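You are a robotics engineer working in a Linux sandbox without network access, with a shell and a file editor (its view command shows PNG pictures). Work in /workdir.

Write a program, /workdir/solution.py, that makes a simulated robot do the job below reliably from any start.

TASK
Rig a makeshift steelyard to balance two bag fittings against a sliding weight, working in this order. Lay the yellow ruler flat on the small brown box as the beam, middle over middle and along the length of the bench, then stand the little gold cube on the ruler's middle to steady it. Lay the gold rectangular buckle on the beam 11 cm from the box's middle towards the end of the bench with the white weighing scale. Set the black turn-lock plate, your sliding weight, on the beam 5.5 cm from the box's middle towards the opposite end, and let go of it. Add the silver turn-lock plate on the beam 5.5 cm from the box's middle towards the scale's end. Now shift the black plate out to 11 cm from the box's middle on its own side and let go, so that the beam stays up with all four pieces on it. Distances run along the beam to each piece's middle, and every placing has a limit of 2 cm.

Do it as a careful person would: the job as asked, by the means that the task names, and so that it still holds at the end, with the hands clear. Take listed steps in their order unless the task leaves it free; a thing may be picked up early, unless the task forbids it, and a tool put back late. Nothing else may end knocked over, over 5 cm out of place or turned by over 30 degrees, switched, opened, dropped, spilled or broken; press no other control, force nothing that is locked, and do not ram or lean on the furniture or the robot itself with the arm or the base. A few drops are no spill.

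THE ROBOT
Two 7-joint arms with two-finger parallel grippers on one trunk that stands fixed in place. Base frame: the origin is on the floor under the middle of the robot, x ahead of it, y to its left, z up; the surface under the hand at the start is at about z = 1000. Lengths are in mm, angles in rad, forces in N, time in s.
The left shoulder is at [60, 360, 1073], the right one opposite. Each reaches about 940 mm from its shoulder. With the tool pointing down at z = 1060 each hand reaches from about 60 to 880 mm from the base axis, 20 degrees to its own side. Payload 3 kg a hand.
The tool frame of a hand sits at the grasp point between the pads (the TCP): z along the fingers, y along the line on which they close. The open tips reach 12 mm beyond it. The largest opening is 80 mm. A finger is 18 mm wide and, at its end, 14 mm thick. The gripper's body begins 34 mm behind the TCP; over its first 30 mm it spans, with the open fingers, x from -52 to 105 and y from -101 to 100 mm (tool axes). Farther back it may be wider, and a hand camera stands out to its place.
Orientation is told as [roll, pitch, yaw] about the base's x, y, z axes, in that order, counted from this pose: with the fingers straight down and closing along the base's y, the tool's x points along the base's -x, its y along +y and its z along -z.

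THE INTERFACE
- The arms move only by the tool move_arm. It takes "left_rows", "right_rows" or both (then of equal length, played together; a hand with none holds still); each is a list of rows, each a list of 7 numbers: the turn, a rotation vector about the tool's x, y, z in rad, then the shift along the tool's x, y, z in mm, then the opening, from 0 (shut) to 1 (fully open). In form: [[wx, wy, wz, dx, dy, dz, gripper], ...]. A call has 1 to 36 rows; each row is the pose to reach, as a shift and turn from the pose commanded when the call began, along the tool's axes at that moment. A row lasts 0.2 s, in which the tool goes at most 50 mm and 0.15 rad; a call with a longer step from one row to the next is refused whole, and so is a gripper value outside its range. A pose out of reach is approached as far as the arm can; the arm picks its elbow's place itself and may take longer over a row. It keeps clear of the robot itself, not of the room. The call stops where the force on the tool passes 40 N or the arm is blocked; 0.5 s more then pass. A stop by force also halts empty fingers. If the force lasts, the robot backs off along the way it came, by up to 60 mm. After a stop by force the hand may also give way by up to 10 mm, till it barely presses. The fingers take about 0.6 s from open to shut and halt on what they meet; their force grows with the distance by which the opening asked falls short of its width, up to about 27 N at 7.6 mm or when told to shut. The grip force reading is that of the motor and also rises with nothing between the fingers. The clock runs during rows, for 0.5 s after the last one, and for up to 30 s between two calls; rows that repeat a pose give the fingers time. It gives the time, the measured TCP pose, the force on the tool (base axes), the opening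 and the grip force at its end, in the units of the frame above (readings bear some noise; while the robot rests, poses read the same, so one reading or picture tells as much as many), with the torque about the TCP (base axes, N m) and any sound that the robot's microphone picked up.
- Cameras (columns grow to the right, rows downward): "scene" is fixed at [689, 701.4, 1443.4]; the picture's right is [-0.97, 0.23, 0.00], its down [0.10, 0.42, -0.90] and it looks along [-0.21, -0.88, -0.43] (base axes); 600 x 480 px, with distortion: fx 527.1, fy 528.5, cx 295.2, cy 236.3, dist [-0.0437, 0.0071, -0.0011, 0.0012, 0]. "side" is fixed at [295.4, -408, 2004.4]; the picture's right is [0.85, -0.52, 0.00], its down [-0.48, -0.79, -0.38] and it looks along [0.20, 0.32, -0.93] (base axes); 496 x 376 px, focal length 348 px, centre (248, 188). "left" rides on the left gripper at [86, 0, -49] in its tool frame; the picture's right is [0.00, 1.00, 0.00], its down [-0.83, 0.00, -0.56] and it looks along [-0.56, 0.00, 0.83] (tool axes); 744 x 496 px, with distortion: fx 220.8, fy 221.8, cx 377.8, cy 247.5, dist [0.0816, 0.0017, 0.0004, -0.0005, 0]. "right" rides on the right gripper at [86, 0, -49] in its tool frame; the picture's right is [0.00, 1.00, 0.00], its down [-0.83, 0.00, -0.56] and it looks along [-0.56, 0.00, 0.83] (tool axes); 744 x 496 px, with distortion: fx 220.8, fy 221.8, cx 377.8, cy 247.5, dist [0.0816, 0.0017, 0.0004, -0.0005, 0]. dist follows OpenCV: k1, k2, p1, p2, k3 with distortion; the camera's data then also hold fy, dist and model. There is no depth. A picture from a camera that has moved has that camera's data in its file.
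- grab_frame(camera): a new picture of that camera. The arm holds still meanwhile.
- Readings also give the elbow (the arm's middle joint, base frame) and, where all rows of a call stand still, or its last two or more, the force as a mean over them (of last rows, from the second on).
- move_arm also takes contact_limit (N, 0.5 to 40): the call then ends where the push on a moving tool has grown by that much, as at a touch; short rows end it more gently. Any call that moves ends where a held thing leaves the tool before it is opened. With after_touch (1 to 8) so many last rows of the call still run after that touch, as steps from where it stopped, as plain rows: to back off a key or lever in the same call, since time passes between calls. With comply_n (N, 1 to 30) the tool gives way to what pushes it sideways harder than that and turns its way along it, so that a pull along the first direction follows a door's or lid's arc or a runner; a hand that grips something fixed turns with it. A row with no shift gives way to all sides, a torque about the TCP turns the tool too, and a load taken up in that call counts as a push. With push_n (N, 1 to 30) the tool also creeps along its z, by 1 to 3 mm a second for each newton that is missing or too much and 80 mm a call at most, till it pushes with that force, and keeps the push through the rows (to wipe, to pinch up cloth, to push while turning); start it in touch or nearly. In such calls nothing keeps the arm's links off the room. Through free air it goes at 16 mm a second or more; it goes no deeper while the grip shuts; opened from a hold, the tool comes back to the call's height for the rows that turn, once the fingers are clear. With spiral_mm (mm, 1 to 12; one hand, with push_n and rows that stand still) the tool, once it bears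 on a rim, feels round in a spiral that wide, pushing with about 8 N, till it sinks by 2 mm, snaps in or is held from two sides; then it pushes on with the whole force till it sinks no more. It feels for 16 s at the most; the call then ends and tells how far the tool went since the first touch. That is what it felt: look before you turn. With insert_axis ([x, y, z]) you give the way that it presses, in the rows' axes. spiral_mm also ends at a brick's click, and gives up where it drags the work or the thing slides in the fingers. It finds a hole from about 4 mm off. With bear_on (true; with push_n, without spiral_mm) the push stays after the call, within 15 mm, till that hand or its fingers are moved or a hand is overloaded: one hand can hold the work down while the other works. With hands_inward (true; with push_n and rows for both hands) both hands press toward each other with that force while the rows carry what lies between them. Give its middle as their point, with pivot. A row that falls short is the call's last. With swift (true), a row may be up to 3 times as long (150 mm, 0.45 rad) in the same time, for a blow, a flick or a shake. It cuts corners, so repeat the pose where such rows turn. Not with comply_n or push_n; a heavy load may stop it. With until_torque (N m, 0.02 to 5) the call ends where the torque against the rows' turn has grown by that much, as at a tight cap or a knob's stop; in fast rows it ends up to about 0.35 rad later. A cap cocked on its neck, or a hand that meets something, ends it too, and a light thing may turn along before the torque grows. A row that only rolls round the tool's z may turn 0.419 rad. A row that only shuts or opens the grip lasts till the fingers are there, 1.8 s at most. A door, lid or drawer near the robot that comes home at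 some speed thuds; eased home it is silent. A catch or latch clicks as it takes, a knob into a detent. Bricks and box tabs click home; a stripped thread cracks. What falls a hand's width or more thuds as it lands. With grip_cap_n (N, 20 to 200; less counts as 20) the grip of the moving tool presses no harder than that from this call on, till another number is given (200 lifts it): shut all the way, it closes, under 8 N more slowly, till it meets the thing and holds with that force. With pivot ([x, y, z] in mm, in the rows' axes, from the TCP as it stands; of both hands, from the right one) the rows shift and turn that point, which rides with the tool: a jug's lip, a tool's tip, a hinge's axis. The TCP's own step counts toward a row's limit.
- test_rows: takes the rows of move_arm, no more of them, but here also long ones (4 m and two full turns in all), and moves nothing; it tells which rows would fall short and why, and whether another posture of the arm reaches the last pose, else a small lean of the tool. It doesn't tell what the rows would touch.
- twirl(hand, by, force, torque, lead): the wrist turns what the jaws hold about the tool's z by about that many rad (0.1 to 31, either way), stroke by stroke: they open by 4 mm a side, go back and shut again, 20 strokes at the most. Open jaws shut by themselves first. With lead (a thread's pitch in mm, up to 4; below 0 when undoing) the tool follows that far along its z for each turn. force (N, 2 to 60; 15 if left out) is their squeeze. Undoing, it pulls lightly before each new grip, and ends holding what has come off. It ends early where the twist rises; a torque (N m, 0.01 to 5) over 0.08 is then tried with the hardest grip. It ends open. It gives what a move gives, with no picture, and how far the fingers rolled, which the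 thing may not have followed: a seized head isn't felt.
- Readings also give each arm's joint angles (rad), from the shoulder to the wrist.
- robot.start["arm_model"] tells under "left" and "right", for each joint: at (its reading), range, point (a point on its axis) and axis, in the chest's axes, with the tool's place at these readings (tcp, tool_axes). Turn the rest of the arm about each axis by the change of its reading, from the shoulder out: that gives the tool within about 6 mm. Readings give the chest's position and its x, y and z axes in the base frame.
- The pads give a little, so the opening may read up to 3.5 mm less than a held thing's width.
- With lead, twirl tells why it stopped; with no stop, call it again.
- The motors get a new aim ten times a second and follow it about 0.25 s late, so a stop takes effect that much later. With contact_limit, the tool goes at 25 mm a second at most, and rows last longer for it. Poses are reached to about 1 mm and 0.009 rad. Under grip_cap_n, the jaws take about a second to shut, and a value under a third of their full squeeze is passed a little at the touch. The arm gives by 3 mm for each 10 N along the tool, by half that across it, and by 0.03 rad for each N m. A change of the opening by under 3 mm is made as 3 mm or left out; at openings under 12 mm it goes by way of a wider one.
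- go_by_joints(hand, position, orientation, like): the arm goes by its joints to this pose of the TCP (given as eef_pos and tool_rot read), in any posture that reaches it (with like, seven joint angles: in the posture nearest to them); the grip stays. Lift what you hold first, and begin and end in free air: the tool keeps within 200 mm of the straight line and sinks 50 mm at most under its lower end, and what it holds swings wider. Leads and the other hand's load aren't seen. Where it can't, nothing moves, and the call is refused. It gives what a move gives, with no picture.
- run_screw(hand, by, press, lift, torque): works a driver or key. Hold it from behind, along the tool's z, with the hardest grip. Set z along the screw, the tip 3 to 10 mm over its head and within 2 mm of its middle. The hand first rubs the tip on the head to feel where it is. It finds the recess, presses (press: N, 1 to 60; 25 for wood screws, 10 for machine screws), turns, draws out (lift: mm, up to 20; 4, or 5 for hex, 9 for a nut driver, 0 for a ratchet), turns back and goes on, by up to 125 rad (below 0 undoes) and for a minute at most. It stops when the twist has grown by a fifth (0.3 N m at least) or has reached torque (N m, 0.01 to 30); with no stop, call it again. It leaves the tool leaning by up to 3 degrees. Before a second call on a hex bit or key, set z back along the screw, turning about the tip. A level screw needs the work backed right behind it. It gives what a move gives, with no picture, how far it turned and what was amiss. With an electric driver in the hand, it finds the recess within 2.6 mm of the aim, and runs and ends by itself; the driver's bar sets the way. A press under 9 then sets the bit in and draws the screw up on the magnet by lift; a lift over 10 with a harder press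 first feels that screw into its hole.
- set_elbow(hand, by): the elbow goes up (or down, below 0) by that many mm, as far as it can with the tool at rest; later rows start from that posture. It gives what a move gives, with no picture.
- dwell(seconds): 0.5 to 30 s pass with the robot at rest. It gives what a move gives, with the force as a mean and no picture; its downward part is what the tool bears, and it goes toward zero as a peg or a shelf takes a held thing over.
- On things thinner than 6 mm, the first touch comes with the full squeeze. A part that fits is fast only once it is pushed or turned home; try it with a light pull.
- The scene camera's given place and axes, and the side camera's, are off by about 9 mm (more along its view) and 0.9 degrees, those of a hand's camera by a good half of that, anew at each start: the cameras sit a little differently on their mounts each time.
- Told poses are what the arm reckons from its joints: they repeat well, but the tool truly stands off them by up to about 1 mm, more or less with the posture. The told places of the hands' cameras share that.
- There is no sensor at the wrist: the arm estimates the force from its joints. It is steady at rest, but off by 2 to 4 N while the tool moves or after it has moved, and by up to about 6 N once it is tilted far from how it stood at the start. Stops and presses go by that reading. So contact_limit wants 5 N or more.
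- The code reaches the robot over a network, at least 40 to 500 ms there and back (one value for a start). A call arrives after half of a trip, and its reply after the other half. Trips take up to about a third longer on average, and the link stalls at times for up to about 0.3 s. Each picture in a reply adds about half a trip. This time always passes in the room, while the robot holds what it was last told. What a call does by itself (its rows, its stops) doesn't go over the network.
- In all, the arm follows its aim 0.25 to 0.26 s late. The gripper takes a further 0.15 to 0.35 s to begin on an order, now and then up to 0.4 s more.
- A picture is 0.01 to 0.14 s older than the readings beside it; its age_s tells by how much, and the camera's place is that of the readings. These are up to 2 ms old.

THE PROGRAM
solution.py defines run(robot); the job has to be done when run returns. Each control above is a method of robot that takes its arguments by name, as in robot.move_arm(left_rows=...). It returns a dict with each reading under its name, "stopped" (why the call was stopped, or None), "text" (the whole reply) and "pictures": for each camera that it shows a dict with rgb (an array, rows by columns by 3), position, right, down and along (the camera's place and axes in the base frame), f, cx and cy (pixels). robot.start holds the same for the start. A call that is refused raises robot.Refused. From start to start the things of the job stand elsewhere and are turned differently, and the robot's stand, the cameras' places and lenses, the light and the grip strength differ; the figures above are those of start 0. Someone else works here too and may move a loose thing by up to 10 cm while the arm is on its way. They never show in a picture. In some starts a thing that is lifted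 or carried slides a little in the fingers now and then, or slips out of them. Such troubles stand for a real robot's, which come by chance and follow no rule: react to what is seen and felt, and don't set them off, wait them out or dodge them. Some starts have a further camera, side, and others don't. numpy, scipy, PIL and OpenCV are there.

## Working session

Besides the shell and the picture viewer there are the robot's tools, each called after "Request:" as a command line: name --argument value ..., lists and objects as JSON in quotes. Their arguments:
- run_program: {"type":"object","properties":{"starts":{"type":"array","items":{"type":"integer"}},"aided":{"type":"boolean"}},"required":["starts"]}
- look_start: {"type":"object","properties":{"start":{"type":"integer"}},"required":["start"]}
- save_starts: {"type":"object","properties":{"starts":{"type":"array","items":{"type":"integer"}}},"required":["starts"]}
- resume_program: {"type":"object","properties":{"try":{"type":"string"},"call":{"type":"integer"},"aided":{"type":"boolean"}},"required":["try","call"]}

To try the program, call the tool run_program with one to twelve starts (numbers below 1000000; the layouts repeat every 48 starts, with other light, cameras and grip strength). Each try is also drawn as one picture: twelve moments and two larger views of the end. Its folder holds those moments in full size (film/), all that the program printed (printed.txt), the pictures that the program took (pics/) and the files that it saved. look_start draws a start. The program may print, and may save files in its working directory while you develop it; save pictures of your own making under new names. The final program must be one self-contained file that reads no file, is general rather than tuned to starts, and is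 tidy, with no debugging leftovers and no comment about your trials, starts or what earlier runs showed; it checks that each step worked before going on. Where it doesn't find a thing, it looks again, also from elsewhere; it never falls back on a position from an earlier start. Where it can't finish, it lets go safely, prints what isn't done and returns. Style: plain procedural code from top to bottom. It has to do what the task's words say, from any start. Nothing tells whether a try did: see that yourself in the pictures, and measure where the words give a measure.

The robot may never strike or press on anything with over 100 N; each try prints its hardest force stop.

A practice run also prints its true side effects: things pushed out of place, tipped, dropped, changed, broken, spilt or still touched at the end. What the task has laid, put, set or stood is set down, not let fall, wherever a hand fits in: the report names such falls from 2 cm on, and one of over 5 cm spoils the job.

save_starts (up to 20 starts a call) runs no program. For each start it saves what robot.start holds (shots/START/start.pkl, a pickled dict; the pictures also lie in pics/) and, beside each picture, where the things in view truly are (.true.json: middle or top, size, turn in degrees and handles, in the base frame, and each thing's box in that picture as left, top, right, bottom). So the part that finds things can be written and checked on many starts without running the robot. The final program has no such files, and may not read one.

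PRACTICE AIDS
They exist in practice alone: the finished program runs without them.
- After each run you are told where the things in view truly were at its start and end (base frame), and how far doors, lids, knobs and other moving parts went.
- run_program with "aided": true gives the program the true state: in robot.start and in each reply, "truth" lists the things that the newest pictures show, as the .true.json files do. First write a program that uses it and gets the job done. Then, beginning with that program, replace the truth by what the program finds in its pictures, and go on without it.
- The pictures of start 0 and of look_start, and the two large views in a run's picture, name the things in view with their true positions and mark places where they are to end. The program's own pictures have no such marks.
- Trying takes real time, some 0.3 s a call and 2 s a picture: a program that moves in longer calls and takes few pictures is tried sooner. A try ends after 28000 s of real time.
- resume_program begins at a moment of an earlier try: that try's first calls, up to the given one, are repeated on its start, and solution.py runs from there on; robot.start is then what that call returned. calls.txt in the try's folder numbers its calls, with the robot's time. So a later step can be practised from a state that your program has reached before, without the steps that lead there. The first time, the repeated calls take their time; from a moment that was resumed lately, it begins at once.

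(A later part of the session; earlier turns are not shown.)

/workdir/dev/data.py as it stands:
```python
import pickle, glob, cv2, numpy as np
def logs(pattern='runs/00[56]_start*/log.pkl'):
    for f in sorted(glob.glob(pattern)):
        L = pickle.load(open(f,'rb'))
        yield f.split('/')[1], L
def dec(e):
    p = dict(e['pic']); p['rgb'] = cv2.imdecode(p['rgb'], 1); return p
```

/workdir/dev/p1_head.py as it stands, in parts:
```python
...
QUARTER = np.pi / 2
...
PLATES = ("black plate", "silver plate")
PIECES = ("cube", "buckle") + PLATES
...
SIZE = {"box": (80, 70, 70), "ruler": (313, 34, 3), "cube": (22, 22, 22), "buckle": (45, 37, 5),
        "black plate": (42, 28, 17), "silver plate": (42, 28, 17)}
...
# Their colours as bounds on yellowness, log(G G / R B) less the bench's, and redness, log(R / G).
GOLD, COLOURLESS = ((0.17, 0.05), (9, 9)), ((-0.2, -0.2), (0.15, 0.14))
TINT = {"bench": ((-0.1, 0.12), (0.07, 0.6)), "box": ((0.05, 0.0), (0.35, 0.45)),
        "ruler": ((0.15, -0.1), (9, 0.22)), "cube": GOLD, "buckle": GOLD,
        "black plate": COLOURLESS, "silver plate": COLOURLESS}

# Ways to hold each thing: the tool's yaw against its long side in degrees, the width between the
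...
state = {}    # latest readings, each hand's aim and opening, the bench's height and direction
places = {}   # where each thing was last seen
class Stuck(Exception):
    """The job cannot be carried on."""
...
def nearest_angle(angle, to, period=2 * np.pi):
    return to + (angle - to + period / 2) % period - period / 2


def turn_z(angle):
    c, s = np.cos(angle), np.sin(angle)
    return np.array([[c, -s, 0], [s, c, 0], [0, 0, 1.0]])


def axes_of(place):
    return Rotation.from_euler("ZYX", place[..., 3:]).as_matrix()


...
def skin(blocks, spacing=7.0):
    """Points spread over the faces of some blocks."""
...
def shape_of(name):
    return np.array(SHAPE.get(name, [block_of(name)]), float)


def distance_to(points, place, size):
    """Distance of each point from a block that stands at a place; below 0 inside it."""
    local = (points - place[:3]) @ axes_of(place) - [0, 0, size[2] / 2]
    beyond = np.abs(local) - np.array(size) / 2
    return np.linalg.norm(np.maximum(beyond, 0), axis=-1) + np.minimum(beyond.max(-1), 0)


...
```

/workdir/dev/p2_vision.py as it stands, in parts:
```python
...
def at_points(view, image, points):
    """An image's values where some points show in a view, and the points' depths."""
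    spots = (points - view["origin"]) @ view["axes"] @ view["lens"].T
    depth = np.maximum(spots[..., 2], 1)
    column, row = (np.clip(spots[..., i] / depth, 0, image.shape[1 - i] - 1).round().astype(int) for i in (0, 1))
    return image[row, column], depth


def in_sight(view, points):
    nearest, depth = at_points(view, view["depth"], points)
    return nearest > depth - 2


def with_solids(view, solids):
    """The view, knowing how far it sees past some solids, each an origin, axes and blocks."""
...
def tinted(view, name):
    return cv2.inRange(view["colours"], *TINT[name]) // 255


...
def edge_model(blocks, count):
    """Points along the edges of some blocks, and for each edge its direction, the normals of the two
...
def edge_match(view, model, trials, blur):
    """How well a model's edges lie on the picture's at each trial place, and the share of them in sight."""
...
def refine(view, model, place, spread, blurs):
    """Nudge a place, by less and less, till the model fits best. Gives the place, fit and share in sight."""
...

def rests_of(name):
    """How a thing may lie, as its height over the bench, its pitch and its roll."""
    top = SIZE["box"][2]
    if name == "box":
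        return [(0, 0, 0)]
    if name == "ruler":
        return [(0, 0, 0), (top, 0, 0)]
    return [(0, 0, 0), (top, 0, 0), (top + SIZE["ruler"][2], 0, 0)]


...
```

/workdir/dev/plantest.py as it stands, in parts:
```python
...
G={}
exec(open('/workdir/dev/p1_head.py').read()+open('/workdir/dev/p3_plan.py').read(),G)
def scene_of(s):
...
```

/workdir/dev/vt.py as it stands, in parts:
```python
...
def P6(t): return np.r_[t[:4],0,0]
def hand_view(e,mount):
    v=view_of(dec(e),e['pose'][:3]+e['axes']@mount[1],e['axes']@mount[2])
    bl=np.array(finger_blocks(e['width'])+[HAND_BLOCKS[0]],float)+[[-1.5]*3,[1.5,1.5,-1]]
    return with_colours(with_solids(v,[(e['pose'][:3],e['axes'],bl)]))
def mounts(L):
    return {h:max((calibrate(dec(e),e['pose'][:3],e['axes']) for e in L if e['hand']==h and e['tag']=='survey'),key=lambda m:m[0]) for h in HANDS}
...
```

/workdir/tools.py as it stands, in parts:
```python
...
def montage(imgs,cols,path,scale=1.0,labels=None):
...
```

View /workdir/v/a.png

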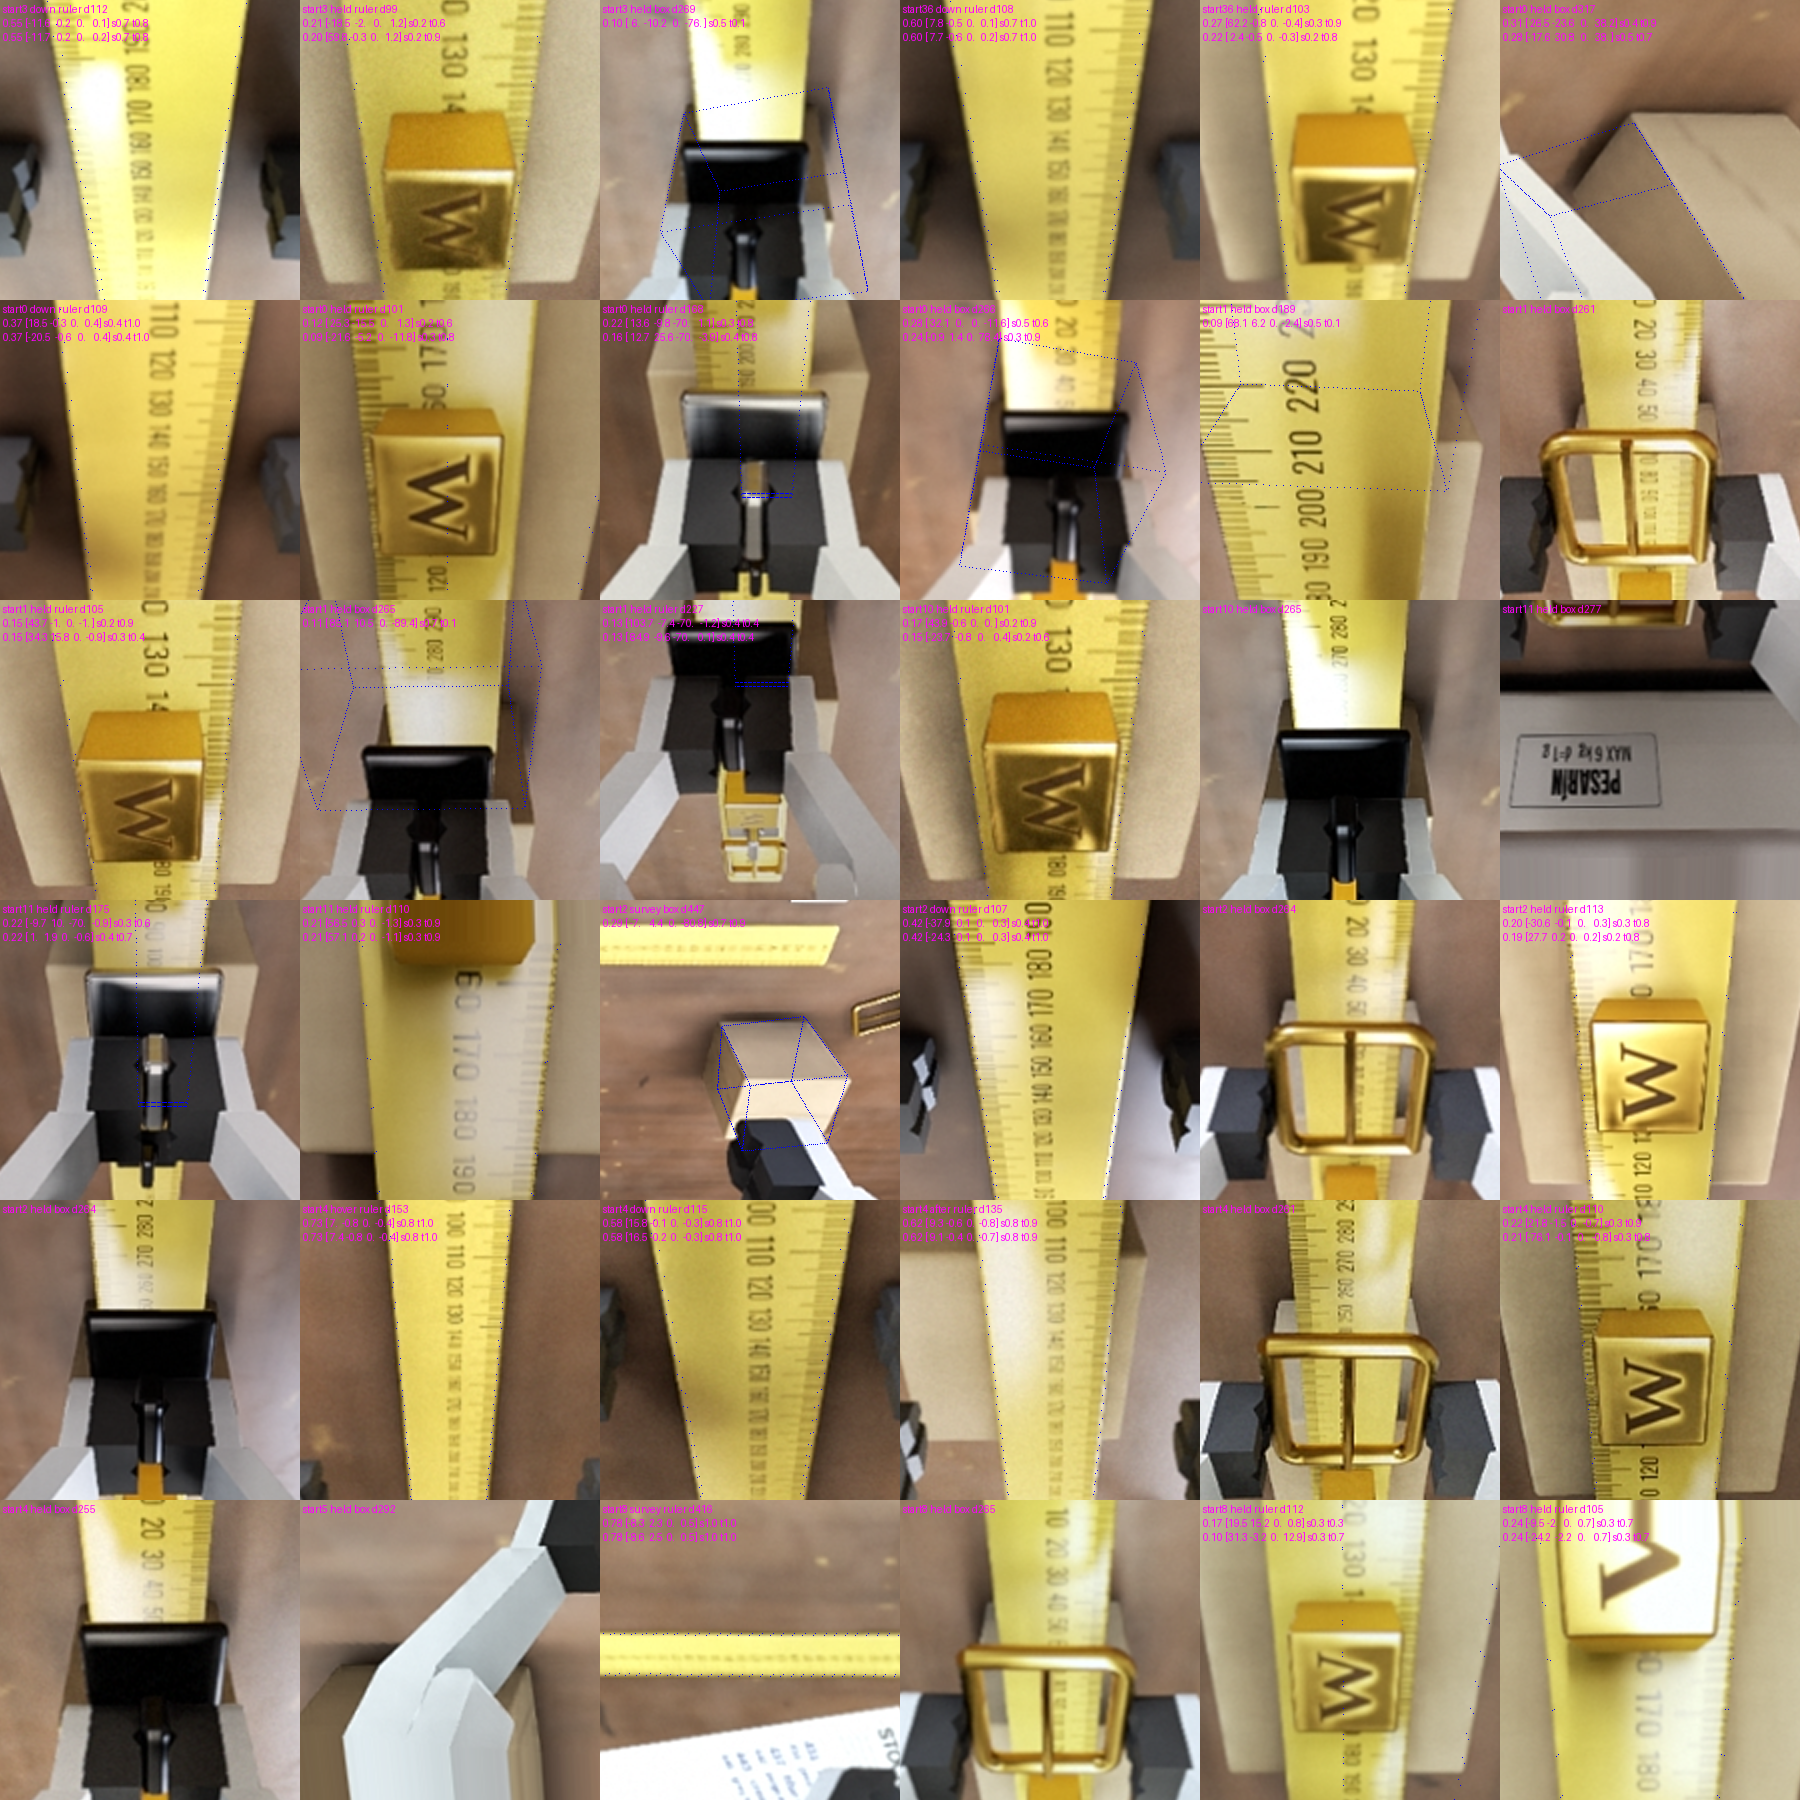

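```bash
cd /workdir && python - <<'EOF'
s=open('/workdir/dev/p2_vision.py').read()
a=s.index("def rests_of")
s=s[:a]+'''def rests_of(name, fallen):
    """How a thing may lie, as its height over the bench, its pitch and its roll."""
    top = SIZE["box"][2]
    if name == "box":
        return [(0, 0, 0)]
    if name == "ruler":
        slopes = np.radians([3, 6, 10, 14, 18, 23, 28] if fallen else [])
        return [(0, 0, 0), (top, 0, 0)] + [(SIZE[name][0] / 2 * np.sin(slope), slope, 0) for slope in slopes]
    return [(0, 0, 0), (top, 0, 0), (top + SIZE["ruler"][2], 0, 0)]


def is_borne(name, points):
    """Whether there is a known surface under each of some points."""
    borne = on_map("top", points) & (points[:, 2] < state["bench"] + 30)
    for other in {"box", "ruler"} & places.keys() - {name}:
        above = points[:, 2] - places[other][2] - SIZE[other][2]
        borne |= (distance_to(points, places[other], SIZE[other]) < 6) & (np.abs(above) < 2)
    return borne


def trial_places(view, name, near, radius, step, fallen):
    """The places around a point, in every turn, at which the picture has a thing's colour."""
    length, width, height = SIZE[name]
    ticks = np.arange(-radius, radius + 1, step)
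    around = np.stack(np.meshgrid(ticks, ticks, [0]), -1).reshape(-1, 3)
    around = around[np.linalg.norm(around, axis=1) <= radius]
    coloured = cv2.blur(tinted(view, name).astype(np.float32), (9, 9)) > 0.1
    trials = []
    for level, pitch, roll in rests_of(name, fallen):
        points = around + [near[0], near[1], state["bench"] + level]
        points = points[at_points(view, coloured & (view["depth"] > 0), points + [0, 0, height / 2])[0]]
        points = points[on_map("top", points) if pitch or roll else is_borne(name, points)]
        period = 2 * np.pi if pitch or roll else QUARTER if length == width else np.pi
        for yaw in np.linspace(0, period, int(period * length / 2 / step) + 2)[1:]:
            trials.append(np.c_[points, np.tile([yaw, pitch, roll], (len(points), 1))])
    return np.vstack(trials)


def on_faces(view, image, name, place):
    """An image's values on those parts of a thing that nothing else hides."""
    points = skin(shape_of(name) + [[1, 1, 0], [-1, -1, 0]], SIZE[name][1] / 10) @ axes_of(place).T + place[:3]
    return at_points(view, image, points[in_sight(view, points)])[0]


def past_others(view, name):
    return with_solids(view, [(place[:3], axes_of(place), shape_of(other) + [[-2, -2, 0], [2, 2, 0]])
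                              for other, place in places.items() if other != name])


def sightings(view, name, near, radius, fallen=False):
    """Where a thing shows in a view, within a radius of a point, as (fit, place), the best first."""
    length, width, _ = SIZE[name]
    view = past_others(view, name)
    step = (2.5 if radius < 300 else 3.5) if name in PIECES else 5
    per_mm = view["lens"][0, 0] / min(np.linalg.norm(near[:3] - view["origin"]), 250)
    blur = float(np.clip(round(0.6 * step * per_mm), 2, 5))
    trials = trial_places(view, name, near, radius, step, fallen)
    rough, fine = edge_model(shape_of(name), 5), edge_model(shape_of(name), 16)
    fits = np.zeros(len(trials))
    for first in range(0, len(trials), 2000):
        fits[first:first + 2000] = edge_match(view, rough, trials[first:first + 2000], blur)[0]
    starts = [places[name]] if name in places else []
    while len(starts) < 8 and fits.max(initial=0) > 0.1:
        starts.append(trials[np.argmax(fits)])
        fits[np.linalg.norm((trials[:, :3] - starts[-1][:3]) * [1, 1, 3], axis=1) < width / 3] = 0
    others = [place[:3] for other, place in places.items() if other != name and {name, other} <= set(PIECES)]
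    found = []
    for start in starts:
        sloping = name == "ruler" and start[4] != 0
        spread = [max(step, length / 20), step, 5 * sloping, 3 * step / length, 0.04 * sloping, 0]
        place, fit, seen = refine(view, fine, start, spread, (blur, 2) * (1 + sloping) + (1.3, 0.8, 0.8, 0.8))
        fit -= 0.08 * bool(start[4] or start[5])
        if fit > LEAST_FIT and seen > 0.55 and all(np.linalg.norm(place[:3] - point) > 18 for point in others):
            tint = on_faces(view, tinted(view, name), name, place)
            if tint.sum() > 0.15 * len(tint):
                found.append((fit, place))
    return best_first(found)


def best_first(entries):
    return sorted(entries, key=lambda entry: -entry[0])


def is_missing(view, name):
    """Whether a view shows a thing's place well, and the thing is not there."""
    _, fit, seen = refine(past_others(view, name), edge_model(shape_of(name), 16), places[name],
                          [2, 2, 0, 0.01, 0, 0], (3, 2, 1.3, 0.8))
    return seen > 0.55 and fit < 0.2


def tell_plates_apart(views):
    """Swap the two plates' names if the one taken for black has the lighter shadows."""
    shades = []
    for name in PLATES:
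        greys = [on_faces(past_others(view, name), view["rgb"].mean(2), name, places[name]) for view in views]
        shades.append(np.median([np.percentile(grey, 10) for grey in greys if len(grey) > 300] or [128]))
    if shades[0] > shades[1]:
        places["black plate"], places["silver plate"] = places["silver plate"], places["black plate"]


def map_cells():
    x, y = np.meshgrid(np.arange(MAP_SHAPE[0]), np.arange(MAP_SHAPE[1]), indexing="ij")
    return np.dstack([MAP_CORNER + MAP_STEP * np.dstack([x, y]), np.full(MAP_SHAPE, state["bench"])])


def on_map(kind, points):
    cells = np.clip((points[:, :2] - MAP_CORNER) / MAP_STEP, 0, np.subtract(MAP_SHAPE, 1)).round().astype(int)
    return state[kind][cells[:, 0], cells[:, 1]] > 0


def seen_in(views, name):
    """The cells of the map at which any of some views shows a colour."""
    cells = map_cells()
    return np.uint8(np.any([at_points(view, tinted(view, name), cells)[0] & in_sight(view, cells) for view in views], 0))


def map_bench(views):
    """Note where the bench's top is, where it is bare, and how its front edge runs."""
    count, labels = cv2.connectedComponents(cv2.morphologyEx(seen_in(views, "bench"), cv2.MORPH_OPEN, np.ones((5, 5))))
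    if count < 2:
        raise Stuck("the bench was not found")
    bare = np.uint8(labels == 1 + np.argmax(np.bincount(labels.ravel())[1:]))
    state["bare"] = cv2.morphologyEx(bare, cv2.MORPH_CLOSE, np.ones((5, 5)))
    state["top"] = cv2.dilate(cv2.fillConvexPoly(bare.copy(), cv2.convexHull(cv2.findNonZero(bare)), 1), np.ones((7, 7)))
    columns = np.flatnonzero(bare.sum(0) > 0.5 * bare.sum(0).max())
    edge = map_cells()[bare.argmax(0)[columns], columns, :2]
    dx, dy, *state["front"] = cv2.fitLine(np.float32(edge), cv2.DIST_L1, 0, 0.01, 0.001).ravel()
    state["along"] = float(nearest_angle(np.arctan2(dy, dx), QUARTER, np.pi))


def map_ends(views):
    """Wall off what stands at the bench's two ends, and note at which of them the white scale is."""
    turn = turn_z(state["along"])
    front = np.r_[state["front"], state["bench"]]
    front += turn[:, 0] * ((places["box"][:3] - front) @ turn[:, 0])
    along, across, _ = ((map_cells() - front) @ turn).transpose(2, 0, 1)
    taken = np.uint8((state["bare"] == 0) & (np.abs(along) > 220) & (-380 < across) & (across < -20))
    taken = cv2.morphologyEx(taken, cv2.MORPH_OPEN, cv2.getStructuringElement(cv2.MORPH_ELLIPSE, (13, 13))) > 0
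    white, whiteness = seen_in(views, "scale"), {}
    for side in (1, -1):
        distance = (side * along)[taken & (side * along > 0)].min(initial=1000)
        wall = np.r_[front + turn @ [side * (distance + 200), -250, 0], state["along"], 0, 0]
        state["ends"].append((wall, (400, 500, 195)))
        whiteness[side] = white[taken & (side * along > 0) & (side * along < distance + 150)].sum()
    state["scale side"] = max(whiteness, key=whiteness.get)
    state["whiteness"] = whiteness
'''
open('/workdir/dev/p2_vision.py','w').write(s)
s=open('/workdir/dev/p1_head.py').read()
s=s.replace('''        "black plate": COLOURLESS, "silver plate": COLOURLESS}
''','''        "black plate": COLOURLESS, "silver plate": COLOURLESS, "scale": COLOURLESS}
LEAST_FIT = 0.36    # of a shape's edges to a picture's, for a thing to count as seen
MAP_CORNER, MAP_STEP, MAP_SHAPE = (150, -1000), 4, (250, 500)
''')
s=s.replace('''GOLD, COLOURLESS = ((0.17, 0.05), (9, 9)), ((-0.2, -0.2), (0.15, 0.14))''','''COLOURLESS = ((-0.2, -0.2), (0.15, 0.14))''').replace('"cube": GOLD, "buckle": GOLD,','"cube": ((0.25, 0.13), (9, 9)), "buckle": ((0.17, 0.09), (9, 9)),')
open('/workdir/dev/p1_head.py','w').write(s)
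EOF
cat > dev/t2.py <<'EOF'
exec(open('dev/vt.py').read()); exec(open('dev/p2_vision.py').read())
np.set_printoptions(precision=1,suppress=True,linewidth=200)
ims=[]
for run,L in logs():
    M=mounts(L); views=[hand_view(e,M[e['hand']]) for e in L[:4]]; T=L[3]['truth']
    places.clear(); state['ends']=[]; map_bench(views); places['box']=P6(T['box']); map_ends(views)
    print(run,'along %.1f'%np.degrees(state['along']),'front',np.round(state['front'][0]-T['box'][0]),[round(w[1]-T['box'][1]-200*np.sign(w[1])) for w,_ in state['ends']],state['whiteness'])
    ims.append(np.dstack([state['bare']*255,state['top']*120,seen_in(views,'scale')*255]).astype(np.uint8))
montage(ims,3,'v/a.png')
EOF
python dev/t2.py
```

```text
005_start3 along 90.5 front -230.0 [533, -509] {1: np.uint64(2627), -1: np.uint64(0)}
005_start36 along 90.0 front -224.0 [524, -220] {1: np.uint64(2663), -1: np.uint64(0)}
006_start0 along 90.4 front -230.0 [533, -461] {1: np.uint64(2556), -1: np.uint64(0)}
006_start1 along 89.8 front -222.0 [523, -520] {1: np.uint64(2698), -1: np.uint64(0)}
006_start10 along 90.0 front -226.0 [524, -344] {1: np.uint64(2646), -1: np.uint64(33)}
006_start11 along 89.7 front -220.0 [439, -663] {1: np.uint64(849), -1: np.uint64(394)}
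006_start12 along 90.0 front -228.0 [528, -476] {1: np.uint64(2570), -1: np.uint64(0)}
006_start2 along 89.8 front -225.0 [520, -388] {1: np.uint64(2683), -1: np.uint64(0)}
006_start4 along 90.0 front -226.0 [518, -558] {1: np.uint64(2685), -1: np.uint64(0)}
006_start5 along 90.0 front -226.0 [222, -550] {1: np.uint64(397), -1: np.uint64(0)}
006_start6 along 90.0 front -224.0 [528, -664] {1: np.uint64(2681), -1: np.uint64(181)}
006_start7 along 90.0 front -228.0 [526, -666] {1: np.uint64(2582), -1: np.uint64(84)}
006_start8 along 90.0 front -224.0 [460, -664] {1: np.uint64(911), -1: np.uint64(398)}
006_start9 along 90.0 front -220.0 [522, -658] {1: np.uint64(2615), -1: np.uint64(23)}
```

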